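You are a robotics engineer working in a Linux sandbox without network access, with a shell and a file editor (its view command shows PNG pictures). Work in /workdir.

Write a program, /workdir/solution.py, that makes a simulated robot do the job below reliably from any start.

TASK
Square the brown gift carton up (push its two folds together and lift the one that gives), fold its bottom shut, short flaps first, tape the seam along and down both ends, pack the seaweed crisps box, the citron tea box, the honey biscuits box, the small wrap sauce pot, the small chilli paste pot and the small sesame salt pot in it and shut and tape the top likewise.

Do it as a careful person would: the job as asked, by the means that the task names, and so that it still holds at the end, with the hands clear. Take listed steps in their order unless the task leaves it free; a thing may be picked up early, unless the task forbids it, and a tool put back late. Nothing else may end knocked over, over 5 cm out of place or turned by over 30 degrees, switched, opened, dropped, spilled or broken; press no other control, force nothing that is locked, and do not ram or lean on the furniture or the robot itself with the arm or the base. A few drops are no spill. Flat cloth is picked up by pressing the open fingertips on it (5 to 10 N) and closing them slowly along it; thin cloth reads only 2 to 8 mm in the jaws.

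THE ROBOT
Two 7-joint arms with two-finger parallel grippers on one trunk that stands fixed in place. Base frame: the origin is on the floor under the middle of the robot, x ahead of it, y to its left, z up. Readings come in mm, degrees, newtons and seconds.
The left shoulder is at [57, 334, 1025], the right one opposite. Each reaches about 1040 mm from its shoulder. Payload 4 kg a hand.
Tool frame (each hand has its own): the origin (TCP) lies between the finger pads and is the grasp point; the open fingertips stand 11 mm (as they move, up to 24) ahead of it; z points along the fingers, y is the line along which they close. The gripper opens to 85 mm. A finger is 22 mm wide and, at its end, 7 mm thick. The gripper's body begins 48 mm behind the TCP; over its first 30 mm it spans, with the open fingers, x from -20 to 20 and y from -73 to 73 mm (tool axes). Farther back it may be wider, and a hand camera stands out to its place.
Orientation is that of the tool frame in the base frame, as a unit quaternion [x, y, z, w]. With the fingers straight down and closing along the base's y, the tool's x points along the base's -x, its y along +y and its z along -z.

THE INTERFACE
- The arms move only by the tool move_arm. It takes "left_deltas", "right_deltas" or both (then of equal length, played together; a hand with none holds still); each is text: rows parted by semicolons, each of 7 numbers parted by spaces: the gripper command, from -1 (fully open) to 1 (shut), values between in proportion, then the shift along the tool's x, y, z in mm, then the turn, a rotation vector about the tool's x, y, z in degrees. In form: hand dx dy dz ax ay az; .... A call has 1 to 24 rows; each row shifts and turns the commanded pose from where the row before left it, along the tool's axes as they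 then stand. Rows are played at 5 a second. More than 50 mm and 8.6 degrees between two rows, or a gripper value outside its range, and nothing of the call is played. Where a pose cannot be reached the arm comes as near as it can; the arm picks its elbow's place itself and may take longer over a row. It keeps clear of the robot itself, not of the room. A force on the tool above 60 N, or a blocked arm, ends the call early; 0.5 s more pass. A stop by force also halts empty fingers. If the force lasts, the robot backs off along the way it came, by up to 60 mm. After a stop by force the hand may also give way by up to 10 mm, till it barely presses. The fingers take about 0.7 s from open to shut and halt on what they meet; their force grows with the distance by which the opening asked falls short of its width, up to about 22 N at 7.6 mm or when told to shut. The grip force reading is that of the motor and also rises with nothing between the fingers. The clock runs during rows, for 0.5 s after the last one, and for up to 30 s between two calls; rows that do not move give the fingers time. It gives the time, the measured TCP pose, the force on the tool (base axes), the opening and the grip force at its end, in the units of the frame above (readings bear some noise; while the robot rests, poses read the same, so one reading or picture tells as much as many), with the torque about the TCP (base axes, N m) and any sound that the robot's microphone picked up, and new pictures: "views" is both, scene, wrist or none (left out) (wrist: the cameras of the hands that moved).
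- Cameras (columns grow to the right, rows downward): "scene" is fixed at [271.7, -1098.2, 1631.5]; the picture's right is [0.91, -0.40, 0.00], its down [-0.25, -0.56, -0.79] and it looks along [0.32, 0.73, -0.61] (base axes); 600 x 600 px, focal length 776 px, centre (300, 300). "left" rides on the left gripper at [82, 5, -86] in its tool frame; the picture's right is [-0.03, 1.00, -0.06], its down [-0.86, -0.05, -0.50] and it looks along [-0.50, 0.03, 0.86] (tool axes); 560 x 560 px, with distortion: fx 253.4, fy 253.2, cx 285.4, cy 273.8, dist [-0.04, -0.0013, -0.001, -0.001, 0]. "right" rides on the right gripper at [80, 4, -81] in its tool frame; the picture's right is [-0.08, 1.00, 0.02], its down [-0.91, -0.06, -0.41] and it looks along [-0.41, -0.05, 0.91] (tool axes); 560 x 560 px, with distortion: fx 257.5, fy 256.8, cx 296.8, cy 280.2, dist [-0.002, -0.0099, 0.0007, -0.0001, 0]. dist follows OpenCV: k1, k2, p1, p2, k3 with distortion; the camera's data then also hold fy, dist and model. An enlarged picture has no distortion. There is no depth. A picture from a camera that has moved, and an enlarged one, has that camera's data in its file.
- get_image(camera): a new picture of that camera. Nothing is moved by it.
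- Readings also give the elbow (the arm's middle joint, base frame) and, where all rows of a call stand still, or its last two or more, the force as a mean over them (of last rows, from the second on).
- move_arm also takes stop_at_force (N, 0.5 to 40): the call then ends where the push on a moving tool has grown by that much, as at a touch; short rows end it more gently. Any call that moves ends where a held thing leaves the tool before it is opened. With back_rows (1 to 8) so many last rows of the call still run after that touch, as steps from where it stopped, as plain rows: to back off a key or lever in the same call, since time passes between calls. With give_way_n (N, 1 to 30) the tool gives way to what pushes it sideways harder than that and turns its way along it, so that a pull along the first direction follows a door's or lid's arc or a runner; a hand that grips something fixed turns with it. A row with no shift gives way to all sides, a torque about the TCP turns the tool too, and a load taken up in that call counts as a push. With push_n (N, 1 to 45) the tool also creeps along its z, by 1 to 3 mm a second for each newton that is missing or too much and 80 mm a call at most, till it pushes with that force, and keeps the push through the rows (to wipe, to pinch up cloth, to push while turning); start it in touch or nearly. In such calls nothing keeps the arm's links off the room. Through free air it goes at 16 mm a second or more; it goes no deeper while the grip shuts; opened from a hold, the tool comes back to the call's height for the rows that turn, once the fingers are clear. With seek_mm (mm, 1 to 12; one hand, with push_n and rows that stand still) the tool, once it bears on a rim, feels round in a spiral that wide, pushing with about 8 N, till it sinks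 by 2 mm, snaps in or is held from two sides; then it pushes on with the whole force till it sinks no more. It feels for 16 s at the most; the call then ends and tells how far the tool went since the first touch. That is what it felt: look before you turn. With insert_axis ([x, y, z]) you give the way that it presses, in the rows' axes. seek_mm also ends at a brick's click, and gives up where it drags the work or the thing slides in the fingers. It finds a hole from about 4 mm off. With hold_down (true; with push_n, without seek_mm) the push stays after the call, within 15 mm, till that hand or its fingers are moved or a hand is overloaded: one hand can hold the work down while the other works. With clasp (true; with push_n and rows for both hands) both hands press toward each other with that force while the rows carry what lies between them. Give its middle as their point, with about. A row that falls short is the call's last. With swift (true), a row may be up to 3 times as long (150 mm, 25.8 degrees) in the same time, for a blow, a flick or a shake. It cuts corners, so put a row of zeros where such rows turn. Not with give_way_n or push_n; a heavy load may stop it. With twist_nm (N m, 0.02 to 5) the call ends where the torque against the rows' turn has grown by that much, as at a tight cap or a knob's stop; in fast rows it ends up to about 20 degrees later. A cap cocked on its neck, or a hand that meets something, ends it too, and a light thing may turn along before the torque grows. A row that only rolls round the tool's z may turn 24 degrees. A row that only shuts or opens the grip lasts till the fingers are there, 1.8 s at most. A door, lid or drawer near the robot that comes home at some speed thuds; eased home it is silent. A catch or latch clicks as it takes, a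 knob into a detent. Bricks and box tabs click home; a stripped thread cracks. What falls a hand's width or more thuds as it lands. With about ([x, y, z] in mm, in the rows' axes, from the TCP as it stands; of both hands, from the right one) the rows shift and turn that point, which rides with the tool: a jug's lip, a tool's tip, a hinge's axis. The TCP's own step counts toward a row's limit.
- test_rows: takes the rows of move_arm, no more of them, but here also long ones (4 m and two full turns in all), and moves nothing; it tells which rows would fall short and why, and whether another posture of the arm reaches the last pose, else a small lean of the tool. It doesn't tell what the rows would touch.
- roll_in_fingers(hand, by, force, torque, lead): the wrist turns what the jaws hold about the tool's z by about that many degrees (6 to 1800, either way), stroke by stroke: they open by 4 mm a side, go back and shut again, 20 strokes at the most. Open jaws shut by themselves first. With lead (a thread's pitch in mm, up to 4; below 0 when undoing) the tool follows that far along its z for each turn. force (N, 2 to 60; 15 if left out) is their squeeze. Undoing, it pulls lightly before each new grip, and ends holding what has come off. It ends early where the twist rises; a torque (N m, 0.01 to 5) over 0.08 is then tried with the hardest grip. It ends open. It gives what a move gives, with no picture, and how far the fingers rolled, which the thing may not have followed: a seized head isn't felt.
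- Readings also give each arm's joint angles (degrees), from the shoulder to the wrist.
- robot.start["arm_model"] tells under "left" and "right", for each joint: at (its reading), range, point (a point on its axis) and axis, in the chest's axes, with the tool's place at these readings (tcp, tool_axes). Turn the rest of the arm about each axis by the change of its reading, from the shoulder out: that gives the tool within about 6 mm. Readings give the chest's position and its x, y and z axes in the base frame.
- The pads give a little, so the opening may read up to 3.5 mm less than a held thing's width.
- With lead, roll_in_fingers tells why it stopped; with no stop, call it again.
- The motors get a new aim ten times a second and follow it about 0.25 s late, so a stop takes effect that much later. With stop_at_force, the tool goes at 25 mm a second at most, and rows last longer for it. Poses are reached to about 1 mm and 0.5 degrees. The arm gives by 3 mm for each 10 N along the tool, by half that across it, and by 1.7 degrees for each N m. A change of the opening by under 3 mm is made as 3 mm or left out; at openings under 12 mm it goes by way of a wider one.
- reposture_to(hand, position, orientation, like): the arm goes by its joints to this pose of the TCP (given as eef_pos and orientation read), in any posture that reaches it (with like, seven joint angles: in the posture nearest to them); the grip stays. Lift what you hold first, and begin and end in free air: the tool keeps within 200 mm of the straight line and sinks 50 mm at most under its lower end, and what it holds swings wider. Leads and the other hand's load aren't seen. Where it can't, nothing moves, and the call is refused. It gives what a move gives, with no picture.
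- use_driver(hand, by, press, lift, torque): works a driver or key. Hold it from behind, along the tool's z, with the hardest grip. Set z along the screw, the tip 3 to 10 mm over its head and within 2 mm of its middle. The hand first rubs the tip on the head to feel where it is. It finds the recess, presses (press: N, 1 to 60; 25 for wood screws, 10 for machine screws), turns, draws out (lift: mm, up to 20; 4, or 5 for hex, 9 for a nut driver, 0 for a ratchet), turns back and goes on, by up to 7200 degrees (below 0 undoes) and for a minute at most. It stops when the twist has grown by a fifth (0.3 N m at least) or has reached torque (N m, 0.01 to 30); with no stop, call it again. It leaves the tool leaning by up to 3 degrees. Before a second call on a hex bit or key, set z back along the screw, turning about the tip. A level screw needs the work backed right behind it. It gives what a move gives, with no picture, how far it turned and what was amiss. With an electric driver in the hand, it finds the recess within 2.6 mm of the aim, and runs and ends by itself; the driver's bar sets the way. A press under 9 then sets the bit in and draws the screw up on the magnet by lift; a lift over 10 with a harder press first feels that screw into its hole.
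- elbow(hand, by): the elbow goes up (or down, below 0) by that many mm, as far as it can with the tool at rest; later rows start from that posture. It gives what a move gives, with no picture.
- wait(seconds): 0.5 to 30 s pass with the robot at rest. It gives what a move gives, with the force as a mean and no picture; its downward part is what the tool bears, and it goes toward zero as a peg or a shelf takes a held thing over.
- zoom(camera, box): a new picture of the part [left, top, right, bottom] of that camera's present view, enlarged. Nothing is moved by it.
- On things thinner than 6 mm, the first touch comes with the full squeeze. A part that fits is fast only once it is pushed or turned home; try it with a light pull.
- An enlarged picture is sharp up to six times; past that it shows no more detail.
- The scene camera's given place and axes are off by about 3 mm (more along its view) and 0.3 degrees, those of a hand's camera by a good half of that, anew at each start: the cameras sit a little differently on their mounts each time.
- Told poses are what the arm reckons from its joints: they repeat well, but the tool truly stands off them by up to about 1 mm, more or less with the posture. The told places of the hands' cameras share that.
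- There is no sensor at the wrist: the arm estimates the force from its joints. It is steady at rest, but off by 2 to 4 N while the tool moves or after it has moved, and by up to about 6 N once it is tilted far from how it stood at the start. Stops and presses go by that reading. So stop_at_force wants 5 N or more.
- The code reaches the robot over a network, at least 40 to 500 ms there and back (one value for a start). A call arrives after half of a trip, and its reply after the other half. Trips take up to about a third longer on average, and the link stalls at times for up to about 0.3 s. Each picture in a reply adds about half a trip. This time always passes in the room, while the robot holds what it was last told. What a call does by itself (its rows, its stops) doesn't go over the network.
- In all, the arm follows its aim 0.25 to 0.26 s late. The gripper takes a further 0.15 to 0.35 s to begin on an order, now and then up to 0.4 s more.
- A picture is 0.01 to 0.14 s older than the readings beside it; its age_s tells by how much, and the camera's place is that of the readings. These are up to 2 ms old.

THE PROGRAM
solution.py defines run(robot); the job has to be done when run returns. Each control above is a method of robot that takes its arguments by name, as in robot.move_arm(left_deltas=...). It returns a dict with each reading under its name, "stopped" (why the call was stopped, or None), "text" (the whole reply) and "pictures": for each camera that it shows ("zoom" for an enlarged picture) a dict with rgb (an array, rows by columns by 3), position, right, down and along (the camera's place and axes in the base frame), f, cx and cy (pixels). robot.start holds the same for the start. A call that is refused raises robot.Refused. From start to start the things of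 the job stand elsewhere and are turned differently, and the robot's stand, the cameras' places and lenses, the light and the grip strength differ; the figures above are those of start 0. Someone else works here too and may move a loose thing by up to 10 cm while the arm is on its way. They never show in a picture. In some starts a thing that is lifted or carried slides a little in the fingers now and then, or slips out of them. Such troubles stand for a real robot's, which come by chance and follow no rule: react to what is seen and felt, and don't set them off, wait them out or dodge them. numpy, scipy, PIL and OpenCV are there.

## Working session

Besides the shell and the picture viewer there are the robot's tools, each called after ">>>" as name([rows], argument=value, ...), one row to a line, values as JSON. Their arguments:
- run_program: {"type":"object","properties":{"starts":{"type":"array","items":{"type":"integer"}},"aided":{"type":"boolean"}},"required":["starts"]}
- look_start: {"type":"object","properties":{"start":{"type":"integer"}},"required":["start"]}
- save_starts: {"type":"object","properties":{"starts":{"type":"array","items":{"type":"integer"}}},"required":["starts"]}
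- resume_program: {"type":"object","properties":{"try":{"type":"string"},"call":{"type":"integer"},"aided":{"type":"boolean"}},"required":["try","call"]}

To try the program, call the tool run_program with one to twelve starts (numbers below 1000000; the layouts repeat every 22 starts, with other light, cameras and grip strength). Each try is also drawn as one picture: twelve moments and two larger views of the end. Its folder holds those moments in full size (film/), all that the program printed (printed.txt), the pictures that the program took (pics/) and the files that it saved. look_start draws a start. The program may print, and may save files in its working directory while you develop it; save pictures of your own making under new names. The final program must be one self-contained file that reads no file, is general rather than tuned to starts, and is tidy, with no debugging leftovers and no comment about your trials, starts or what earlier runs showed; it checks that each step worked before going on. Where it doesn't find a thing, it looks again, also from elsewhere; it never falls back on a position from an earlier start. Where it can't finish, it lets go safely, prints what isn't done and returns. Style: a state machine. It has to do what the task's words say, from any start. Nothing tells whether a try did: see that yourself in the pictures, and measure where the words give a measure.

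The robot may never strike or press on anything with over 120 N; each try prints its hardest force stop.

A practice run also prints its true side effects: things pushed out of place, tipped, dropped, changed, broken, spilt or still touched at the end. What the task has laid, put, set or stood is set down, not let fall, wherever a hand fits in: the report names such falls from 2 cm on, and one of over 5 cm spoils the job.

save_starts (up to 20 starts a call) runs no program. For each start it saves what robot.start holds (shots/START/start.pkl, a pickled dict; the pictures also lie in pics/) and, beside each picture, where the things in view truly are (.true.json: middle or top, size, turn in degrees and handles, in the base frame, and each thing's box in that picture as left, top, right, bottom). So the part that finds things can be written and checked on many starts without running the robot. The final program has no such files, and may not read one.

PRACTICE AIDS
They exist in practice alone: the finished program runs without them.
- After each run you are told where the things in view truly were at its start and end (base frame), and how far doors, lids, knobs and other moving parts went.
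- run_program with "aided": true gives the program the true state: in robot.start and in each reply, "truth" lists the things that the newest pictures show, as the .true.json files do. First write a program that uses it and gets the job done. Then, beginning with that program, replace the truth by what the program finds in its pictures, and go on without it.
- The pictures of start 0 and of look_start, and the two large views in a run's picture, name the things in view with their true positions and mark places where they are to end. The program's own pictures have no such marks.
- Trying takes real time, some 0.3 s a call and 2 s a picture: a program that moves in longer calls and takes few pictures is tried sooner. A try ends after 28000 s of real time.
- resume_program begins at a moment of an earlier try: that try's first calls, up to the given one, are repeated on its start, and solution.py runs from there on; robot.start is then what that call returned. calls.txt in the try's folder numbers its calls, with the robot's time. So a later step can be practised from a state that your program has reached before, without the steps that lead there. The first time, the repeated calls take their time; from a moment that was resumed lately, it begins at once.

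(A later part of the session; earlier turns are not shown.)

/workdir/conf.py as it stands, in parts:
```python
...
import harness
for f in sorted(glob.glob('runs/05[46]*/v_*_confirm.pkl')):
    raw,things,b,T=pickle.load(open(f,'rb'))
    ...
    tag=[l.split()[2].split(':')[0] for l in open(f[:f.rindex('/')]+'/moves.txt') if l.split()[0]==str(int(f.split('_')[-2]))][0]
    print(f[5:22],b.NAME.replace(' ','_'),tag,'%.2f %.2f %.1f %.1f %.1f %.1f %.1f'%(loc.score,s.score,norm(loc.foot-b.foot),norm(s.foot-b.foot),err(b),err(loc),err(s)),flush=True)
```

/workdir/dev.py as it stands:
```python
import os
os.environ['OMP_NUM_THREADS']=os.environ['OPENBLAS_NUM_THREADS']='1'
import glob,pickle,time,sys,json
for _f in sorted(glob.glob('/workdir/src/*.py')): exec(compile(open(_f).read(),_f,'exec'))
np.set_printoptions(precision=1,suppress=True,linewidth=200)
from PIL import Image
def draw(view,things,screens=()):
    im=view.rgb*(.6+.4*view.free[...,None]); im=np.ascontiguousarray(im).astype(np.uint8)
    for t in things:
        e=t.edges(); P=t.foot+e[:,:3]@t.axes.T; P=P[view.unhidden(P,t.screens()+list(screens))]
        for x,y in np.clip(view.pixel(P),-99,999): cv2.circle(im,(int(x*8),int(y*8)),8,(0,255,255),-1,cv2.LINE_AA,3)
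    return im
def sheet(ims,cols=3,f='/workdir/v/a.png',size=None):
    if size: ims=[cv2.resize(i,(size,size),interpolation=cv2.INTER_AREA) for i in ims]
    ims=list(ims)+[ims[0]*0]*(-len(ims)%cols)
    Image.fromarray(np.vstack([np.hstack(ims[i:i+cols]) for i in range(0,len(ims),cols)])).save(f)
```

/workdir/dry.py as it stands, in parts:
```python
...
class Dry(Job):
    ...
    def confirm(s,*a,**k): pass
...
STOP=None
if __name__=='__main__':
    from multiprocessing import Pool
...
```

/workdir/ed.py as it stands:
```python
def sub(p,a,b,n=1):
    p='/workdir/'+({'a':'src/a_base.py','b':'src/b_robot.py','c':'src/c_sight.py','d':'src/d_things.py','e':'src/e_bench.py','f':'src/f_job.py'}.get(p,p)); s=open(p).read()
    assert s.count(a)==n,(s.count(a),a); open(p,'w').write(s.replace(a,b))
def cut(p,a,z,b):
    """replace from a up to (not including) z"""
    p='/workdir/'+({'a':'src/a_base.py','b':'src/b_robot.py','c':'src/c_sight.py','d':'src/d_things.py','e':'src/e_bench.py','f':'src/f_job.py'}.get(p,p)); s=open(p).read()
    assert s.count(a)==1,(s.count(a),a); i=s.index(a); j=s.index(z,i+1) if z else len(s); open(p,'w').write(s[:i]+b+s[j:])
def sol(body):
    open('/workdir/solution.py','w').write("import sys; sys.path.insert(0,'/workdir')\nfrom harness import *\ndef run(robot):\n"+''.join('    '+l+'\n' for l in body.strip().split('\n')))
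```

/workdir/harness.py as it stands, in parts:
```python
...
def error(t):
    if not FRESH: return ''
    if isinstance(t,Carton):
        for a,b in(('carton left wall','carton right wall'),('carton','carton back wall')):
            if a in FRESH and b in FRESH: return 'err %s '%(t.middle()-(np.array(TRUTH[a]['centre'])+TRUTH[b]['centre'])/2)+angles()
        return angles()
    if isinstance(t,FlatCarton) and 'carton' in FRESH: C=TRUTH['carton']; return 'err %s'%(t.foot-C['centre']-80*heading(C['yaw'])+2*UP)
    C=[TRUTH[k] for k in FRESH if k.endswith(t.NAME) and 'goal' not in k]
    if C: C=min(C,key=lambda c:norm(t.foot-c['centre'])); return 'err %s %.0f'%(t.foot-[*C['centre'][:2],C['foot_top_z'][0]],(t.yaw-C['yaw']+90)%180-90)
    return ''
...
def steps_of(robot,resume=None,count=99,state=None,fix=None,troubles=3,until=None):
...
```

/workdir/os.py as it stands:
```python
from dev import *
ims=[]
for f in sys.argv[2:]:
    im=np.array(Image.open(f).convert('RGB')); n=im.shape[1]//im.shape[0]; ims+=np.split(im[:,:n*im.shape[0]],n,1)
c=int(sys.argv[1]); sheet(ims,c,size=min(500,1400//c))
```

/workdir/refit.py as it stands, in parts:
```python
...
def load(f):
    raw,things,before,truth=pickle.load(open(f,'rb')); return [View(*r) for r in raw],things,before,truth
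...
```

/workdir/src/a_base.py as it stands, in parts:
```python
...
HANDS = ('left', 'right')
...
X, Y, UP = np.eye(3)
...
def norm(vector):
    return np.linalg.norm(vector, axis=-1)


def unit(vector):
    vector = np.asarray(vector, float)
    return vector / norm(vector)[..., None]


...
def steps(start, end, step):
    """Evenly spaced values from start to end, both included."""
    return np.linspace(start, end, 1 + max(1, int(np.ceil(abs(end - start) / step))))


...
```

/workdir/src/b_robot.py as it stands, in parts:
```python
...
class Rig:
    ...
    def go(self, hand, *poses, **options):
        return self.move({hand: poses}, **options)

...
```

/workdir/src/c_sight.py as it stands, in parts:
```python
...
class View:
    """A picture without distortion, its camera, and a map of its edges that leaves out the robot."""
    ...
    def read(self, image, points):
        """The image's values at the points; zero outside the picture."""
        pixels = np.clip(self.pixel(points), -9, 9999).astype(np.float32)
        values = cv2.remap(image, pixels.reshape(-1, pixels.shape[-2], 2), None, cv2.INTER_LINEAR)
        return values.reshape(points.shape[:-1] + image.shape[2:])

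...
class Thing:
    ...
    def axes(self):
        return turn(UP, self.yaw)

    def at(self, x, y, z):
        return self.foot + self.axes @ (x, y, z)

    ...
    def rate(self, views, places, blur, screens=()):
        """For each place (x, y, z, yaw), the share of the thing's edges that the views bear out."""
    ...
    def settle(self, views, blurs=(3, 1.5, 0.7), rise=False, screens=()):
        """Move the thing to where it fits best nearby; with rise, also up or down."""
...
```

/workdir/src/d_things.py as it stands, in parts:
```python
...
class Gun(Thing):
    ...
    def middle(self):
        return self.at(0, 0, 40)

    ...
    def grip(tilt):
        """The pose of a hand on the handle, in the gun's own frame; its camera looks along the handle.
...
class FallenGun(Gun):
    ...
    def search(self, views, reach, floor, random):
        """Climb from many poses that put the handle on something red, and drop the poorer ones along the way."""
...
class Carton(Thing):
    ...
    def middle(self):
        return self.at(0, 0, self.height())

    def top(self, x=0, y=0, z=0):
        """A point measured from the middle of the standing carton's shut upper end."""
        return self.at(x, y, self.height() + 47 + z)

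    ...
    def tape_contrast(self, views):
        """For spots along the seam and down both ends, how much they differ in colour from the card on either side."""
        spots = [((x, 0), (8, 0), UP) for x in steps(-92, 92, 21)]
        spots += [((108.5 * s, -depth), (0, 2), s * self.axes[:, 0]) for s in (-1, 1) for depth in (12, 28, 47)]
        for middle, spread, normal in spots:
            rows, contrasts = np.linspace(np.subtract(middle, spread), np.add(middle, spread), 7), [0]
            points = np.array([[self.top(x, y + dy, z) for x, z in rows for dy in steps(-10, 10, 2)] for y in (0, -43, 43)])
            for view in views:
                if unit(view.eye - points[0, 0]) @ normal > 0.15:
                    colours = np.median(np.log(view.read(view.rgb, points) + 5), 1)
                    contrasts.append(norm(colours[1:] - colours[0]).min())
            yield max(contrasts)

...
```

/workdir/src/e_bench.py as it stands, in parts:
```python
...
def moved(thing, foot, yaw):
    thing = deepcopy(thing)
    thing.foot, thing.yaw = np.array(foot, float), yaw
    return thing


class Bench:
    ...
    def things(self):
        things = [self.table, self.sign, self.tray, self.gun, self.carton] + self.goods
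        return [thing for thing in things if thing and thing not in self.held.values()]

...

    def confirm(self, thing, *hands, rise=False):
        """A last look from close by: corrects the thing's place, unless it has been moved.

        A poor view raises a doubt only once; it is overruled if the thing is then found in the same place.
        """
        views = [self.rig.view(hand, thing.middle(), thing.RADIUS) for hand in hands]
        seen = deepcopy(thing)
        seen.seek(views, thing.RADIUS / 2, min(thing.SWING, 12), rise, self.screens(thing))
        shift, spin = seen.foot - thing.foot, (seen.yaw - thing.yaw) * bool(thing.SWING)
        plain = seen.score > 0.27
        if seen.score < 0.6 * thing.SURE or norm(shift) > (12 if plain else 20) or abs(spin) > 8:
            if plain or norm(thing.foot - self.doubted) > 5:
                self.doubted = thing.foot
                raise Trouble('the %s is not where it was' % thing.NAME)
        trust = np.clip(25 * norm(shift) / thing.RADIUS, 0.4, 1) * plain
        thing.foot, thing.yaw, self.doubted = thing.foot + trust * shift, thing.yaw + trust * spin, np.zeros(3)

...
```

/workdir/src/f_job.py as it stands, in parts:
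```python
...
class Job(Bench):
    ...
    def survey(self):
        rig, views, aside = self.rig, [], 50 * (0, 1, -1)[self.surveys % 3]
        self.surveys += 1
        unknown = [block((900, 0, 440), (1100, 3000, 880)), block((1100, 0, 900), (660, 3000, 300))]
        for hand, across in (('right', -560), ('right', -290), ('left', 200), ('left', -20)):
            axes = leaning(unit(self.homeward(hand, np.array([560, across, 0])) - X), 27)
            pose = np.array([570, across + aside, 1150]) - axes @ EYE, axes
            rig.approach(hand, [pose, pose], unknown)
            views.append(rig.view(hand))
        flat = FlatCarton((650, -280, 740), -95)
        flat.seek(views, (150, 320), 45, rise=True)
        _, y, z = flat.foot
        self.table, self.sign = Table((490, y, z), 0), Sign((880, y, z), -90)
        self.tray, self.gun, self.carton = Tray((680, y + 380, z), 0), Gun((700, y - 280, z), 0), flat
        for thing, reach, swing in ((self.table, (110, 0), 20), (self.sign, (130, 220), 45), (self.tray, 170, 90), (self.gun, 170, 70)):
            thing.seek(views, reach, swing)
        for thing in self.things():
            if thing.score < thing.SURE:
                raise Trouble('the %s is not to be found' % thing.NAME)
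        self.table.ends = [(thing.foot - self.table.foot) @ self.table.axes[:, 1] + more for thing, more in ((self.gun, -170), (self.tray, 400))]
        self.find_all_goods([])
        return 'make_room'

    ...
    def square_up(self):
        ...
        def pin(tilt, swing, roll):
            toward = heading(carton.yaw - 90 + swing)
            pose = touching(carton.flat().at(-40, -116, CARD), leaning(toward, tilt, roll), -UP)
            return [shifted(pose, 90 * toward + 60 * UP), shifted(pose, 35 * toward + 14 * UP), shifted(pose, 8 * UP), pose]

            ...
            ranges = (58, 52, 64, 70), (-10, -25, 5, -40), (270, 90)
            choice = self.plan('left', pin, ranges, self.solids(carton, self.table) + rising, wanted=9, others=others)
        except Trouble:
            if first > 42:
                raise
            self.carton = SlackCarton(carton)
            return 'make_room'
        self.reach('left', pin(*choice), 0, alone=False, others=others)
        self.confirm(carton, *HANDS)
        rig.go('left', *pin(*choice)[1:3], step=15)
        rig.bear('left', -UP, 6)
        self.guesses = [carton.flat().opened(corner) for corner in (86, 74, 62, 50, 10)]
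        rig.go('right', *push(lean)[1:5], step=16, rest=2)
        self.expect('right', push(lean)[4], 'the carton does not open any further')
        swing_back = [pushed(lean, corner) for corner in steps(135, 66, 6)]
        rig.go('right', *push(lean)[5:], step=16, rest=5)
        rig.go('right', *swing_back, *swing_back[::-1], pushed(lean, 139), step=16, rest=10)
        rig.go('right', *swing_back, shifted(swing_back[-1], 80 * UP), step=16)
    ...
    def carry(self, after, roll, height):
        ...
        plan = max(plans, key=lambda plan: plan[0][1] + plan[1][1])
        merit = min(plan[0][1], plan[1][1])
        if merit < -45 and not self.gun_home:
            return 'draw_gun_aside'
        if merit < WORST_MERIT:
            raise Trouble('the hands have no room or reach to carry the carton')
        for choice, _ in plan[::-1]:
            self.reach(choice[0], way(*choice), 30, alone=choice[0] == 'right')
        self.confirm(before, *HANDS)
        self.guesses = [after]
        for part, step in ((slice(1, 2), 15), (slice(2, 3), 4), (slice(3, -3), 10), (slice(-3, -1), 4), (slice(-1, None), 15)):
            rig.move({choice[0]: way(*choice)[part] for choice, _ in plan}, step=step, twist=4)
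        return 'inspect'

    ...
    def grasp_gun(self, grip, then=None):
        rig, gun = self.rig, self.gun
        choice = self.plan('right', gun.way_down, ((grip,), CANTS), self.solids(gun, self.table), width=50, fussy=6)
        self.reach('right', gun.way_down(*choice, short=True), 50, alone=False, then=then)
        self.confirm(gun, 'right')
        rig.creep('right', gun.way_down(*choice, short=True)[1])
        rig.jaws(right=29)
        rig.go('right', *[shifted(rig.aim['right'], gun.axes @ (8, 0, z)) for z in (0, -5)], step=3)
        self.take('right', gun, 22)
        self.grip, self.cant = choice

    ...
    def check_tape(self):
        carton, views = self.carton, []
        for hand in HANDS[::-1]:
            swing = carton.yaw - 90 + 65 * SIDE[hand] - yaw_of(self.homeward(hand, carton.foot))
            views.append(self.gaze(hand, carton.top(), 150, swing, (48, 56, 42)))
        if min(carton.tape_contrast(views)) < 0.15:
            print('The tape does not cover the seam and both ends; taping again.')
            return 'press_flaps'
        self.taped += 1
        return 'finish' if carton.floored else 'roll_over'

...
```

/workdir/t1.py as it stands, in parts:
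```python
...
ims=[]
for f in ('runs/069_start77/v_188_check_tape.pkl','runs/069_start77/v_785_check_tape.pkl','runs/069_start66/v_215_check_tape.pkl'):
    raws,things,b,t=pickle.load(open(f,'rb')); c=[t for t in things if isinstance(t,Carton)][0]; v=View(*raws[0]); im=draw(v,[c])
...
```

```bash
cd /workdir && cat > cf.py <<'EOF'
from dev import *
import glob
from multiprocessing import Pool
def true_mid(T):
    for a,b in(('carton left wall','carton right wall'),('carton','carton back wall')):
        if a in T and b in T: return (np.array(T[a]['centre'])+T[b]['centre'])/2
def one(f):
    try: raws,things,before,T=pickle.load(open(f,'rb'))
    except Exception: return
    if not isinstance(before,Carton) or true_mid(T) is None: return
    best=things[0]; m=true_mid(T)
    if norm(best.foot-before.foot)<6: return
    views=[View(*r) for r in raws]
    near=deepcopy(before); near.settle(views,(1.5,0.7))
    e=lambda t:norm((t.middle()-m)[:2])
    pl=np.array([np.append(t.foot,t.yaw) for t in (before,best)])
    return '%s %s c%.0f before %.0f | near %.0f s%.2f | best %.0f s%.2f shift %.0f | blur3 %s'%(f[5:].replace('_start','/').replace('_confirm.pkl',''),'ly' if before.lying else 'st',before.angle['corner'],e(before),e(near),near.score,e(best),best.score,norm(best.foot-before.foot),'%.2f %.2f'%tuple(before.rate(views,pl,3)))
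if __name__=='__main__':
    fs=[f for f in sorted(glob.glob('runs/0[67]*/v_*confirm.pkl')) if int(f[5:8])>=64]
    for r in Pool(2).map(one,fs):
        if r: print(r)
EOF
time ./py cf.py
```

```text
064/27/v_265 st c89 before 3 | near 5 s0.14 | best 16 s0.21 shift 15 | blur3 0.21 0.26
064/27/v_300 ly c92 before 3 | near 2 s0.12 | best 16 s0.10 shift 16 | blur3 0.22 0.24
064/28/v_047 ly c25 before 1 | near 6 s0.25 | best 7 s0.26 shift 7 | blur3 0.34 0.43
064/28/v_072 ly c86 before 2 | near 5 s0.19 | best 5 s0.19 shift 7 | blur3 0.29 0.30
064/31/v_079 ly c86 before 4 | near 4 s0.33 | best 3 s0.33 shift 6 | blur3 0.37 0.42
064/34/v_112 ly c87 before 2 | near 2 s0.23 | best 83 s0.21 shift 85 | blur3 0.41 0.36
064/40/v_196 st c89 before 4 | near 7 s0.23 | best 3 s0.26 shift 6 | blur3 0.33 0.34
065/47/v_091 ly c86 before 3 | near 5 s0.18 | best 4 s0.20 shift 8 | blur3 0.25 0.34
065/47/v_407 st c93 before 2 | near 6 s0.23 | best 6 s0.23 shift 7 | blur3 0.19 0.27
065/47/v_430 st c93 before 2 | near 2 s0.16 | best 5 s0.16 shift 6 | blur3 0.17 0.26
065/51/v_117 st c90 before 9 | near 4 s0.25 | best 4 s0.25 shift 10 | blur3 0.21 0.33
065/51/v_231 ly c90 before 5 | near 7 s0.16 | best 8 s0.16 shift 9 | blur3 0.26 0.37
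065/51/v_299 st c92 before 4 | near 2 s0.29 | best 2 s0.29 shift 6 | blur3 0.19 0.33
065/51/v_412 st c92 before 3 | near 3 s0.25 | best 3 s0.25 shift 6 | blur3 0.09 0.28
065/57/v_292 st c92 before 2 | near 2 s0.17 | best 5 s0.17 shift 6 | blur3 0.19 0.21
065/57/v_384 st c92 before 2 | near 2 s0.14 | best 8 s0.14 shift 9 | blur3 0.16 0.18
065/59/v_086 ly c86 before 1 | near 3 s0.21 | best 11 s0.25 shift 11 | blur3 0.33 0.38
065/63/v_072 ly c86 before 0 | near 3 s0.24 | best 8 s0.23 shift 8 | blur3 0.35 0.38
065/63/v_101 st c90 before 6 | near 2 s0.29 | best 2 s0.29 shift 6 | blur3 0.33 0.41
065/63/v_347 st c92 before 0 | near 7 s0.21 | best 7 s0.21 shift 6 | blur3 0.25 0.28
065/64/v_119 st c91 before 6 | near 2 s0.29 | best 2 s0.29 shift 7 | blur3 0.26 0.38
065/64/v_321 st c92 before 3 | near 3 s0.27 | best 3 s0.27 shift 7 | blur3 0.21 0.34
065/64/v_401 st c92 before 3 | near 4 s0.24 | best 4 s0.24 shift 7 | blur3 0.18 0.29
065/65/v_092 ly c86 before 2 | near 1 s0.26 | best 7 s0.27 shift 7 | blur3 0.36 0.37
067/14/v_067 ly c24 before 1 | near 9 s0.33 | best 9 s0.33 shift 9 | blur3 0.42 0.50
067/14/v_094 ly c86 before 1 | near 5 s0.30 | best 6 s0.30 shift 6 | blur3 0.40 0.39
067/5/v_069 ly c86 before 2 | near 4 s0.30 | best 4 s0.30 shift 6 | blur3 0.38 0.40
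068/14/v_067 ly c24 before 2 | near 11 s0.29 | best 18 s0.29 shift 17 | blur3 0.33 0.45
068/14/v_082 ly c24 before 1 | near 9 s0.32 | best 9 s0.32 shift 8 | blur3 0.39 0.48
068/2/v_047 ly c24 before 6 | near 3 s0.30 | best 3 s0.30 shift 8 | blur3 0.35 0.46
068/2/v_072 ly c86 before 2 | near 7 s0.16 | best 8 s0.16 shift 9 | blur3 0.24 0.29
068/8/v_087 ly c25 before 0 | near 3 s0.30 | best 11 s0.30 shift 11 | blur3 0.40 0.44
068/8/v_113 ly c86 before 3 | near 5 s0.29 | best 5 s0.29 shift 8 | blur3 0.31 0.38
069/66/v_098 ly c86 before 3 | near 2 s0.14 | best 8 s0.15 shift 11 | blur3 0.22 0.27
069/66/v_226 st c88 before 3 | near 6 s0.22 | best 10 s0.21 shift 10 | blur3 0.27 0.27
069/67/v_114 ly c86 before 7 | near 6 s0.23 | best 10 s0.24 shift 17 | blur3 0.30 0.37
069/67/v_140 st c91 before 6 | near 2 s0.29 | best 2 s0.29 shift 9 | blur3 0.26 0.36
069/67/v_369 st c92 before 2 | near 3 s0.20 | best 7 s0.19 shift 8 | blur3 0.20 0.29
069/77/v_073 ly c88 before 2 | near 8 s0.17 | best 7 s0.17 shift 7 | blur3 0.26 0.28
069/77/v_1004 st c92 before 3 | near 4 s0.13 | best 97 s0.15 shift 95 | blur3 0.14 0.15
069/77/v_1038 st c94 before 1 | near 7 s0.14 | best 7 s0.14 shift 6 | blur3 0.14 0.18
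069/77/v_794 st c88 before 3 | near 5 s0.22 | best 16 s0.21 shift 13 | blur3 0.25 0.27
069/77/v_885 st c91 before 1 | near 4 s0.13 | best 6 s0.16 shift 6 | blur3 0.16 0.21
069/77/v_970 st c92 before 3 | near 3 s0.14 | best 97 s0.15 shift 95 | blur3 0.14 0.15
069/82/v_094 ly c87 before 1 | near 6 s0.24 | best 9 s0.25 shift 8 | blur3 0.32 0.35
071/73/v_066 ly c24 before 2 | near 13 s0.28 | best 13 s0.28 shift 12 | blur3 0.37 0.42
071/73/v_079 ly c24 before 1 | near 4 s0.28 | best 13 s0.33 shift 12 | blur3 0.40 0.44
071/73/v_104 ly c86 before 1 | near 5 s0.22 | best 13 s0.22 shift 13 | blur3 0.28 0.29
072/73/v_172 ly c86 before 1 | near 5 s0.23 | best 6 s0.23 shift 6 | blur3 0.30 0.32
real	0m5.003s
user	0m6.079s
sys	0m0.660s
```

```bash
cd /workdir && cat > /tmp/s.py <<'EOF'
from ed import *
sub('e','def confirm(self, thing, *hands, rise=False):','def confirm(self, thing, *hands, rise=False, correct=True):')
sub('e','''"""A last look from close by: corrects the thing's place, unless it has been moved.''','''"""A last look from close by, to see that the thing has not been moved and to correct its place.''')
sub('e','plain = seen.score > 0.27','plain = correct and seen.score > 0.27')
sub('f','''        self.confirm(carton, *HANDS)
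        rig.go('left', *pin(''','''        self.confirm(carton, *HANDS, correct=False)
        rig.go('left', *pin(''')
sub('f','self.confirm(before, *HANDS)','self.confirm(before, *HANDS, correct=False)')
EOF
./py /tmp/s.py; cat > tc.py <<'EOF'
from dev import *
import glob
from multiprocessing import Pool
def end(c,views,s):
    out=[]
    for depth in range(30,80,2):
        pts=np.array([[c.top(108.5*s,y+dy,-depth) for dy in steps(-10,10,2)] for y in (0,-43,43)]); k=0
        for v in views:
            if unit(v.eye-pts[0,0])@(s*c.axes[:,0])>.15:
                col=np.median(np.log(v.read(v.rgb,pts)+5),1); k=max(k,norm(col[1:]-col[0]).min())
        out.append(k)
    out=np.array(out); return 30+2*int(np.argmax(np.append(out,0)<.15)),out[:3].mean()
def one(f):
    raws,things,before,T=pickle.load(open(f,'rb')); views=[View(*r) for r in raws][-2:]
    c=[t for t in things if isinstance(t,Carton)][0]; d=deepcopy(c); d.settle(views)
    m=(np.array(T['carton left wall']['centre'])+T['carton right wall']['centre'])/2 if 'carton left wall' in T and 'carton right wall' in T else None
    return '%s'%f[5:].replace('_start','/').replace('_check_tape.pkl','')+' '+' '.join('%d/%d(%.2f)'%(end(c,views,s)[0],end(d,views,s)[0],end(d,views,s)[1]) for s in (-1,1))+' min %.2f %.2f du %.1f'%(min(c.tape_contrast(views)),min(d.tape_contrast(views)),(d.foot-c.foot)@c.axes[:,0])
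if __name__=='__main__':
    fs=[f for f in sorted(glob.glob('runs/0*/v_*check_tape.pkl')) if int(f[5:8])>=int(sys.argv[1])]
    for r in Pool(2).map(one,fs): print(r)
EOF
./py tc.py 64
```

```text
064/26/v_211 64/58(0.33) 60/66(0.44) min 0.32 0.32 du -2.2
064/26/v_554 80/80(0.35) 80/80(0.33) min 0.30 0.31 du 0.2
064/27/v_186 64/52(0.44) 32/42(0.44) min 0.03 0.03 du -5.9
064/27/v_256 66/52(0.47) 50/62(0.43) min 0.30 0.35 du -6.4
064/28/v_189 64/60(0.75) 52/54(0.72) min 0.61 0.67 du -1.5
064/28/v_518 80/80(0.87) 80/80(0.72) min 0.66 0.65 du 0.7
064/30/v_228 64/64(0.38) 54/54(0.71) min 0.36 0.37 du 0.2
064/30/v_526 80/80(0.48) 80/80(0.41) min 0.42 0.41 du -0.0
064/31/v_196 66/66(0.39) 58/58(0.46) min 0.37 0.36 du -0.0
064/31/v_506 80/80(0.42) 80/80(0.27) min 0.28 0.27 du 1.7
064/34/v_290 62/64(0.79) 36/36(0.48) min 0.02 0.01 du 0.7
064/34/v_643 80/80(0.72) 80/80(0.61) min 0.60 0.61 du 0.5
064/36/v_214 42/30(0.07) 56/66(0.77) min 0.05 0.05 du -5.0
064/36/v_546 80/80(0.67) 80/80(0.61) min 0.60 0.61 du -1.2
064/40/v_187 66/62(0.46) 52/56(0.50) min 0.44 0.45 du -1.5
064/40/v_558 80/80(0.57) 80/80(0.41) min 0.41 0.41 du 0.7
065/47/v_207 64/64(0.51) 54/54(0.65) min 0.45 0.44 du 0.2
065/47/v_544 80/80(0.43) 80/80(0.48) min 0.40 0.39 du 0.4
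065/49/v_184 66/66(0.81) 58/58(0.42) min 0.34 0.35 du 0.5
065/49/v_515 80/80(0.66) 80/80(0.37) min 0.36 0.38 du -1.2
065/51/v_203 70/70(0.44) 62/60(0.56) min 0.37 0.36 du 0.7
065/57/v_215 64/56(0.63) 60/66(0.73) min 0.63 0.62 du -3.4
065/57/v_497 80/80(0.57) 80/80(0.46) min 0.48 0.46 du 1.0
065/59/v_204 66/66(0.58) 54/54(0.65) min 0.56 0.55 du 0.2
065/63/v_189 66/66(0.50) 60/60(0.58) min 0.49 0.47 du 0.2
065/63/v_480 80/80(0.62) 80/80(0.48) min 0.45 0.44 du -1.0
065/64/v_205 60/64(0.63) 58/54(0.54) min 0.49 0.46 du 2.5
065/64/v_515 80/80(0.61) 80/80(0.48) min 0.46 0.48 du -1.5
065/65/v_208 66/66(0.67) 58/58(0.58) min 0.42 0.44 du 0.5
065/65/v_572 80/80(0.50) 80/80(0.41) min 0.44 0.43 du -0.4
069/66/v_215 62/60(0.39) 54/54(0.63) min 0.40 0.40 du -0.8
069/66/v_539 80/80(0.47) 80/80(0.33) min 0.31 0.30 du 3.0
069/67/v_226 68/58(0.60) 50/58(0.27) min 0.22 0.29 du -4.4
069/67/v_747 80/80(0.56) 80/80(0.37) min 0.36 0.37 du 0.7
069/68/v_190 66/66(0.43) 58/58(0.37) min 0.36 0.36 du -0.0
069/68/v_473 80/80(0.41) 80/80(0.24) min 0.23 0.25 du -1.2
069/76/v_208 66/68(0.52) 54/54(0.22) min 0.22 0.22 du 0.8
069/76/v_537 80/80(0.49) 80/80(0.31) min 0.31 0.32 du -0.2
069/77/v_1149 80/80(0.40) 80/80(0.36) min 0.35 0.35 du 0.2
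069/77/v_188 66/50(0.29) 46/60(0.43) min 0.09 0.28 du -7.0
069/77/v_260 66/50(0.27) 46/60(0.47) min 0.11 0.26 du -7.3
069/77/v_344 66/52(0.31) 48/58(0.49) min 0.10 0.30 du -6.1
069/77/v_418 64/52(0.31) 46/60(0.49) min 0.10 0.28 du -6.4
069/77/v_490 66/50(0.31) 46/60(0.46) min 0.09 0.28 du -6.8
069/77/v_564 64/50(0.29) 46/58(0.44) min 0.12 0.28 du -6.3
069/77/v_636 64/50(0.33) 46/58(0.44) min 0.09 0.28 du -6.3
069/77/v_709 66/52(0.32) 46/60(0.46) min 0.12 0.29 du -7.1
069/77/v_785 60/56(0.31) 50/54(0.42) min 0.31 0.32 du -2.7
069/82/v_214 62/64(0.54) 56/56(0.58) min 0.47 0.48 du 0.0
069/82/v_506 80/80(0.52) 80/80(0.53) min 0.51 0.51 du 0.9
069/83/v_195 60/64(0.58) 58/56(0.72) min 0.56 0.56 du 1.5
069/83/v_539 80/80(0.65) 80/80(0.57) min 0.56 0.56 du 1.2
```

```bash
cd /workdir && cat > /tmp/s.py <<'EOF'
from ed import *
sub('d','for depth in (12, 28, 47)]','for depth in (14, 30, 50)]')
sub('f','''        if min(carton.tape_contrast(views)) < 0.15:''','''        nearby = [moved(carton, carton.at(error, 0, 0), carton.yaw) for error in steps(-6, 6, 0.5)]
        if max(min(near.tape_contrast(views)) for near in nearby) < 0.15:''')
sub('tc.py',"min(d.tape_contrast(views)),","max(min(moved(c,c.at(e,0,0),c.yaw).tape_contrast(views)) for e in steps(-6,6,.5)),")
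EOF
./py /tmp/s.py; ./py tc.py 64 | awk '{print $1,$5,$6}' | paste - - - - ; cat runs/069_start67/log.txt | sed -n '/^4[0-9][0-9] /,$p' | grep -v -e locate -e INSPECT| cut -c1-170 | head -50; grep -h " grip " runs/069_start67/log.txt
```

```text
064/26/v_211 0.33 0.33	064/26/v_554 0.30 0.31	064/27/v_186 0.04 0.05	064/27/v_256 0.11 0.37
064/28/v_189 0.19 0.69	064/28/v_518 0.65 0.70	064/30/v_228 0.37 0.38	064/30/v_526 0.41 0.43
064/31/v_196 0.37 0.37	064/31/v_506 0.28 0.30	064/34/v_290 0.01 0.03	064/34/v_643 0.59 0.61
064/36/v_214 0.05 0.06	064/36/v_546 0.59 0.63	064/40/v_187 0.37 0.46	064/40/v_558 0.41 0.43
065/47/v_207 0.46 0.46	065/47/v_544 0.41 0.42	065/49/v_184 0.34 0.37	065/49/v_515 0.37 0.42
065/51/v_203 0.35 0.38	065/57/v_215 0.61 0.63	065/57/v_497 0.46 0.48	065/59/v_204 0.56 0.56
065/63/v_189 0.49 0.49	065/63/v_480 0.45 0.45	065/64/v_205 0.49 0.51	065/64/v_515 0.47 0.50
065/65/v_208 0.42 0.43	065/65/v_572 0.44 0.46	069/66/v_215 0.39 0.40	069/66/v_539 0.30 0.34
069/67/v_226 0.06 0.30	069/67/v_747 0.36 0.39	069/68/v_190 0.36 0.36	069/68/v_473 0.24 0.27
069/76/v_208 0.22 0.26	069/76/v_537 0.30 0.33	069/77/v_1149 0.34 0.35	069/77/v_188 0.07 0.29
069/77/v_260 0.11 0.31	069/77/v_344 0.09 0.32	069/77/v_418 0.08 0.31	069/77/v_490 0.11 0.31
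069/77/v_564 0.06 0.29	069/77/v_636 0.11 0.29	069/77/v_709 0.11 0.31	069/77/v_785 0.10 0.32
069/82/v_214 0.48 0.49	069/82/v_506 0.52 0.53	069/83/v_195 0.56 0.57	069/83/v_539 0.54 0.56
411 FOLD_SHORT_FLAPS t=1045 real=1196
   417 confirm carton [589.8 -347.7 732.8] -90.9 s=0.23 l=2 r=-4 f=-3 c=93 err [-1.2 0.3 -2.2] rb=89.9 lw=87.6 rw=87.6
422 FOLD_LONG_FLAPS t=1073 real=1226
   427 confirm carton [591.4 -343.6 732.8] -91.6 s=0.21 l=90 r=90 f=-3 c=93 err [-0.1 1.9 -2.2] bb=90.1 fb=90.1 rb=89.8 lt=91 rt=91.2
447 TAKE_GUN t=1134 real=1327
   451 confirm tape gun [600.3 -632. 737.] -37.8 s=0.50 
456 TAPE t=1157 real=1366
   REFUSED reposture_to right it found no way there; nothing moved
   460 grip [-0.1 0.4 -2.7 0. -2. -1.6] s=0.16 true [3.9 1.2 17.6] 16.3
FAILED 460 Trouble('the tape gun has turned too far in the fingers') tape:441 sg:120 seen_grip:97
460 !TAPE t=1172 real=1407
477 FETCH_GUN t=1225 real=1474
   487 search 0.51 [519.6 -588.2 761.6] [-37.5 0. -0.1] ([[519.0, -591.0, 763.0]], -38.0, 0)
   493 search 0.48 [519.6 -587.7 760.8] [-37.5 -0.1 0.1] None
501 PRESS_FLAPS t=1299 real=1540
507 TAKE_GUN t=1318 real=1557
   510 confirm tape gun [600. -633.4 737.] -37.9 s=0.50 
515 TAPE t=1343 real=1599
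   REFUSED reposture_to right it found no way there; nothing moved
   519 grip [-0.7 0.4 -2.1 0. -2.8 -1.5] s=0.17 true [3.9 1.9 19.5] 14.9
FAILED 519 Trouble('the tape gun has turned too far in the fingers') tape:441 sg:120 seen_grip:97
519 !TAPE t=1357 real=1640
   REFUSED reposture_to right it found no way there; nothing moved
536 FETCH_GUN t=1409 real=1702
   546 search 0.53 [517.6 -587.6 763.] [-37.5 -0.3 -0.5] ([[517.0, -591.0, 763.0]], -38.0, 0)
   552 search 0.48 [518.5 -587.3 760.7] [-37.4 -0.3 0.1] None
560 PRESS_FLAPS t=1481 real=1768
566 TAKE_GUN t=1499 real=1784
   569 confirm tape gun [598.8 -632.6 737.] -37.6 s=0.50 
574 TAPE t=1523 real=1824
   577 grip [-0.7 -0.3 -1.8 0. -1.4 -1.6] s=0.18 true [4.4 1.5 19.4] 15.0
FAILED 577 Trouble('the tape gun has turned too far in the fingers') tape:441 sg:120 seen_grip:97
577 !TAPE t=1536 real=1861
   REFUSED reposture_to right it found no way there; nothing moved
594 FETCH_GUN t=1592 real=1927
   604 search 0.51 [516.1 -587.3 762.3] [-37.1 0. 0.1] ([[515.0, -590.0, 763.0]], -37.0, 0)
   610 search 0.48 [516.6 -586.8 760.2] [-37.2 -0.4 0.4] None
618 PRESS_FLAPS t=1667 real=1991
624 TAKE_GUN t=1685 real=2006
   627 confirm tape gun [596.9 -632.2 737.] -37.4 s=0.51 
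632 TAPE t=1709 real=2040
   635 grip [9.2 0.6 -5.2 0. -9.2 1.] s=0.18 true [4.2 1.9 19.] 15.4
FAILED 635 Trouble('the tape gun has turned too far in the fingers') tape:441 sg:120 seen_grip:97
635 !TAPE t=1721 real=2067
   REFUSED reposture_to right it found no way there; nothing moved
652 FETCH_GUN t=1782 real=2127
   662 search 0.51 [514.4 -586.4 762.] [-37.2 0.1 0.] ([[513.0, -589.0, 763.0]], -38.0, 0)
   668 search 0.49 [514.7 -586. 760.6] [-37.3 -0.3 -0.1] None
676 PRESS_FLAPS t=1857 real=2189
682 TAKE_GUN t=1876 real=2204
   172 grip [0.3 -1.6 -0.7 0. -0.7 -0.2] s=0.69 true [-0.5 1.8 28.9] 1.2
   460 grip [-0.1 0.4 -2.7 0. -2. -1.6] s=0.16 true [3.9 1.2 17.6] 16.3
   519 grip [-0.7 0.4 -2.1 0. -2.8 -1.5] s=0.17 true [3.9 1.9 19.5] 14.9
   577 grip [-0.7 -0.3 -1.8 0. -1.4 -1.6] s=0.18 true [4.4 1.5 19.4] 15.0
   635 grip [9.2 0.6 -5.2 0. -9.2 1.] s=0.18 true [4.2 1.9 19.] 15.4
   693 grip [5.8 -1. -0.4 0. 6. -0.3] s=0.53 true [4.4 1.6 25.7] 5.7
```

```bash
cd /workdir && awk '($1>=163&&$1<=172)||($1>=448&&$1<=460)||($1>=567&&$1<=577)||($1>=683&&$1<=693)' runs/069_start67/moves.txt | grep -v zoom | cut -c1-170; cat > /tmp/s.py <<'EOF'
from dev import *
for n in (169,456,574,690):
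    import glob
    f=[g for g in sorted(glob.glob('runs/069_start67/ck_*.pkl')) if abs(int(g[-7:-4])-n)<=1][0]
    job,st=pickle.load(open(f,'rb')); print(f,st,'tilt %.0f'%np.degrees(np.arcsin(job.grip[1][0,2])),job.cant,job.gun.foot,job.gun.yaw,job.table.foot[2])
EOF
./py /tmp/s.py; grep -h "tape gun" runs/069_start67/log.txt | grep -v FAILED
```

```text
164 move grasp_gun:410 r p[ 556.5 -672.6  766.3] lag[-1.1 -0.1 -1.1] F[0.2 1.1 0.2] w49.5/0.0 q[ -43   48   -7   97  -13   16 -146] 
165 move grasp_gun:411 r p[ 556.4 -672.8  767.1] lag[-1.2 -0.3 -0.3] F[-0.1  0.9  0. ] w28.8/0.1 q[ -43   48   -7   97  -13   15 -146] 
166 move grasp_gun:412 r p[ 564.9 -675.3  764.4] lag[-0.3 -0.5  2. ] F[-2.8  1.8  5.7] w28.8/0.1 q[ -42   49   -6   95  -13   16 -146] 
167 move grasp_gun:413 r p[ 565.7 -675.3  764.9] lag[ 0.5 -0.5  2.5] F[-1.1  1.7  4.2] w22.0/21.9 q[ -42   49   -6   95  -13   16 -146] 
168 move take_gun:433 r p[ 564.4 -674.2  831.9] lag[-0.8  0.6 -0.5] F[-0.3  0.2 -1.9] w22.0/22.1 q[ -41   42   -4   93  -11   25 -149] 
169 repo tape:440 r p[ 570.7 -674.4  996.2] lag F[-0.3  2.3 -3.3] w22.0/22.1 q[ -14   24   18  103   26   16 -164] 
170 repo tape:440 r p[ 688.2 -737.4  998.3] lag F[-0.2  5.1 -3.3] w22.0/21.7 q[ -37   38    6   95   60  -25 -134] 
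171 repo tape:440 r p[ 629.2 -680.2  972.8] lag F[-1.   4.3 -3.4] w22.0/22.1 q[-61  53  -5  86  94 -70 -97] 
448 move grasp_gun:408 r p[ 592.3 -383.4  910.1] lag[-0.4  0.2 -0.5] F[-0.8  2.   1.3] w49.5/0.1 q[-13  25  -7 108   0  22   6] 
449 repo grasp_gun:408 r p[ 575.5 -501.3  910.4] lag F[-0.7  2.   1.7] w49.5/0.0 q[-40  32 -33  99  31  38  67] 
450 repo grasp_gun:408 r p[ 558.7 -619.8  881.9] lag F[0.8 0.9 2.4] w49.5/0.0 q[-59  42 -49 103  70  38 113] 
452 move grasp_gun:410 r p[ 557.5 -619.1  772.1] lag[-0.4  0.5  0.5] F[-1.1  2.6  2.1] w49.5/0.1 q[-52  51 -37 108  95  29  88] 
453 move grasp_gun:411 r p[ 557.3 -619.3  772.8] lag[-0.6  0.3  1.2] F[-0.7  2.5  1.7] w28.8/0.0 q[-52  51 -37 108  95  29  88] 
454 move grasp_gun:412 r p[ 564.4 -624.2  767.7] lag[0.2 0.3 1.1] F[0.8 2.5 3.1] w28.8/0.0 q[-51  52 -36 106  95  29  90] 
455 move grasp_gun:413 r p[ 564.2 -624.1  767.8] lag[-0.   0.4  1.2] F[1.8 1.7 2.8] w22.0/21.1 q[-52  52 -36 106  95  29  90] 
456 move take_gun:433 r p[ 564.4 -624.1  837.5] lag[0.2 0.4 0.9] F[ 0.6  1.6 -4.7] w22.0/22.1 q[-56  46 -44 104  78  34 106] 
457 repo tape:440 r p[ 576.9 -654.4 1057.2] lag F[-1.4  2.9 -1.6] w22.0/22.4 q[-89  61 -95  85  52  54 128] 
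458 repo tape:440 r p[ 582.9 -638.8  983. ] lag F[-0.9  2.6 -3.6] w22.0/21.6 q[-92  73 -85  86  26  42  86] 
459 repo tape:440 r p[ 588.8 -684.   895. ] lag F[ 0.4  4.8 -1.3] w22.0/21.9 q[-95  85 -72  88  -5  29  42] 
567 move grasp_gun:408 r p[ 412.4 -457.3  975.5] lag[-0.2  0.3  0. ] F[-2.5  2.7  2.8] w50.5/0.0 q[-50  16  11 128 117 -63 -42] 
568 repo grasp_gun:408 r p[ 554.1 -617.9  882.1] lag F[0.2 1.2 3.4] w50.5/0.0 q[-59  41 -48 104  70  36 113] 
570 move grasp_gun:410 r p[ 555.4 -619.3  771.8] lag[ 1.  -0.6  0.2] F[0.1 1.6 2.6] w50.5/0.0 q[-52  51 -36 108  97  29  86] 
571 move grasp_gun:411 r p[ 555.5 -619.2  771.7] lag[ 1.1 -0.5  0.1] F[0.8 1.4 2.3] w29.2/0.1 q[-52  51 -36 108  97  29  86] 
572 move grasp_gun:412 r p[ 562.3 -623.7  766.7] lag[ 1.5 -0.2  0.1] F[-0.9  1.5  1.8] w29.2/0.1 q[-52  52 -36 107  97  29  88] 
573 move grasp_gun:413 r p[ 562.  -623.6  766.8] lag[ 1.2 -0.1  0.2] F[-1.1  1.9  2.1] w22.0/21.9 q[-52  52 -36 107  97  29  88] 
574 move take_gun:433 r p[ 561.6 -624.   836. ] lag[ 0.8 -0.5 -0.6] F[-0.9  1.8 -3. ] w22.0/22.4 q[-55  45 -42 104  77  32 106] 
575 repo tape:440 r p[ 569.6 -652.4 1041.5] lag F[-0.8  3.2 -1.2] w22.0/22.0 q[-88  61 -93  83  47  57 114] 
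576 repo tape:440 r p[ 578.1 -680.9  894.6] lag F[-0.8  3.3 -1.1] w22.0/22.2 q[-97  86 -74  91   0  26  39] 
683 move grasp_gun:408 r p[ 412.4 -457.2  975.6] lag[0.1 0.4 0.1] F[0.4 2.  1.4] w50.5/0.1 q[-40  16  23 128 116 -66 -41] 
684 repo grasp_gun:408 r p[ 551.1 -615.9  882.1] lag F[-1.   1.6  2.3] w50.5/0.1 q[-60  41 -50 105  71  37 112] 
686 move grasp_gun:410 r p[ 550.7 -615.5  770.8] lag[ 0.1  1.8 -0.8] F[1.9 1.9 2.5] w50.5/0.1 q[-53  51 -38 109  99  30  85] 
687 move grasp_gun:411 r p[ 550.4 -615.5  770.3] lag[-0.2  1.8 -1.3] F[1.1 2.  3.9] w29.2/0.1 q[-53  51 -38 109  99  30  85] 
688 move grasp_gun:412 r p[ 556.8 -620.5  765.5] lag[-0.2  1.6 -1.1] F[1.9 2.  4.1] w29.2/0.0 q[-52  52 -37 108  98  30  86] 
689 move grasp_gun:413 r p[ 557.5 -620.5  765.7] lag[ 0.5  1.6 -0.9] F[-1.2  1.4  3.8] w22.0/21.6 q[-52  52 -37 108  98  30  86] 
690 move take_gun:433 r p[ 556.5 -620.9  834.8] lag[-0.5  1.2 -1.8] F[ 1.3  2.6 -1.9] w22.0/21.9 q[-56  45 -43 106  78  33 104] 
691 repo tape:440 r p[ 576.9 -572.3 1012.9] lag F[-0.6  0.7 -2.5] w22.0/21.8 q[-57  74 -92  34  36 110 159] 
692 repo tape:440 r p[ 578.6 -681.1  894.7] lag F[ 1.4  3.3 -1.5] w22.0/21.9 q[-97  85 -73  91  -2  26  40] 
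runs/069_start67/ck_168.pkl tape tilt 22 0 [ 601.9 -668.7  732.8] -16.910139690948057 732.7679254775393
runs/069_start67/ck_456.pkl tape tilt 27 0 [ 601.9 -632.5  737. ] -37.3794168904124 732.7679254775393
runs/069_start67/ck_574.pkl tape tilt 27 0 [ 598.5 -631.5  737. ] -37.26596300664746 732.7679254775393
runs/069_start67/ck_690.pkl tape tilt 27 0 [ 594.7 -630.   737. ] -37.254636612639345 732.7679254775393
   14 confirm tape gun [603.1 -633. 737.] -37.0 s=0.49 err [-3.9 1. 3.] -0
   163 confirm tape gun [602.8 -669.8 732.8] -16.9 s=0.55 err [1.8 -1.8 -1.2] 0
   451 confirm tape gun [600.3 -632. 737.] -37.8 s=0.50 
   496 locate tape gun [599.3 -630.8 737.] -37.2 s=0.57 err [-3.7 3.2 3.] 1
   510 confirm tape gun [600. -633.4 737.] -37.9 s=0.50 
   555 locate tape gun [598.3 -630.7 737.] -37.1 s=0.57 err [-3.7 3.3 3.] 1
   569 confirm tape gun [598.8 -632.6 737.] -37.6 s=0.50 
   613 locate tape gun [596.1 -630. 737.] -36.9 s=0.57 err [-3.9 3. 3.] 0
   627 confirm tape gun [596.9 -632.2 737.] -37.4 s=0.51 
   671 locate tape gun [594.5 -629.3 737.] -37.1 s=0.58 err [-3.5 2.7 3.] 1
   685 confirm tape gun [595. -631.2 737.] -37.5 s=0.50 
```

```bash
cd /workdir && cat > /tmp/s.py <<'EOF'
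from dev import *
import glob
for d in sorted(glob.glob('runs/06[459]*')):
    L=open(d+'/moves.txt').read().split('\n'); G={int(l.split()[0]):l.split()[-1] for l in open(d+'/log.txt') if ' grip [' in l}
    out=[]
    for i,l in enumerate(L):
        if ' take_gun:' in l:
            lag=lambda l:np.array(re.search(r'lag\[(.*?)\]',l).group(1).split(),float)
            n=int(l.split()[0]); g=[G[k] for k in G if 0<k-n<9]
            out.append('%.1f/%.1f>%s'%(lag(L[i-3])[2],lag(L[i-2])[2],g[0] if g else '-')); f=re.search(r' w\S+/(\S+)',l).group(1)
    print(d[5:],f,*out[:5])
EOF
./py /tmp/s.py
```

```text
064_start26 27.7 -1.2/1.9>0.3 1.2/2.1>0.9
064_start27 21.5 -0.8/1.4>0.6 0.8/1.4>0.8
064_start28 29.3 -0.6/0.8>3.4 1.1/1.5>3.0
064_start30 24.1 0.3/1.9>0.2 -0.1/1.9>-0.7
064_start31 35.3 -0.8/2.2>-0.0 0.7/2.4>-0.2
064_start34 29.7 0.7/1.8>28.5 0.4/2.0>-0.1 -0.3/2.0>- 0.9/1.9>0.6
064_start36 32.5 -0.5/1.0>0.6 1.0/1.2>3.2
064_start40 39.3 0.6/1.6>-0.2 0.2/1.4>0.6
065_start47 31.6 0.4/1.4>0.5 -0.9/1.7>0.4
065_start49 32.3 1.1/1.8>0.9 0.3/1.6>1.0
065_start51 32.8 0.3/5.1>0.1 0.2/5.0>-0.7
065_start57 28.1 -0.1/1.9>0.3 -0.1/1.8>-0.1
065_start59 41.3 0.9/1.2>-0.1 -1.0/1.1>-
065_start63 29.8 -0.6/2.2>0.3 1.2/1.8>0.0
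065_start64 35.9 0.7/2.2>-0.2 0.7/2.2>0.4
065_start65 28.6 0.2/1.4>0.5 -0.4/1.4>0.2
069_start66 34.2 0.4/1.4>0.1 0.7/1.4>-0.1
069_start67 21.9 -0.3/2.0>1.2 1.2/1.1>16.3 0.4/0.4>14.9 0.1/0.1>15.0 0.5/-0.1>15.4
069_start68 41.3 1.2/1.7>0.6 -0.3/1.7>-0.1
069_start73 41.3
069_start76 42.8 0.5/1.3>-0.1 0.0/1.3>0.3
069_start77 35.8 -0.2/1.5>0.5 -0.6/1.4>0.2 -0.3/1.4>- -0.6/1.6>2.3 -0.5/1.3>0.1
069_start82 40.6 -0.6/1.5>0.3 1.0/1.7>0.2
069_start83 40.3 1.0/1.7>-0.1 1.3/1.7>-0.0
```

```bash
cd /workdir && cat > /tmp/s.py <<'EOF'
from ed import *
sub('f','for z in (0, -5)]','for z in (0, -7)]')
sub('f','''        for thing in self.things():
            thing.foot = thing.foot + error * UP''','''        for thing in filter(None, [*self.things(), self.gun_home]):
            thing.foot = thing.foot + error * UP''')
sol('steps_of(robot,troubles=10)')
EOF
./py /tmp/s.py; rm -rf src_bak11; cp -r src src_bak11; python3 -c "print([(s,s%22) for s in range(84,112)])"
```

```text
[(84, 18), (85, 19), (86, 20), (87, 21), (88, 0), (89, 1), (90, 2), (91, 3), (92, 4), (93, 5), (94, 6), (95, 7), (96, 8), (97, 9), (98, 10), (99, 11), (100, 12), (101, 13), (102, 14), (103, 15), (104, 16), (105, 17), (106, 18), (107, 19), (108, 20), (109, 21), (110, 0), (111, 1)]
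```

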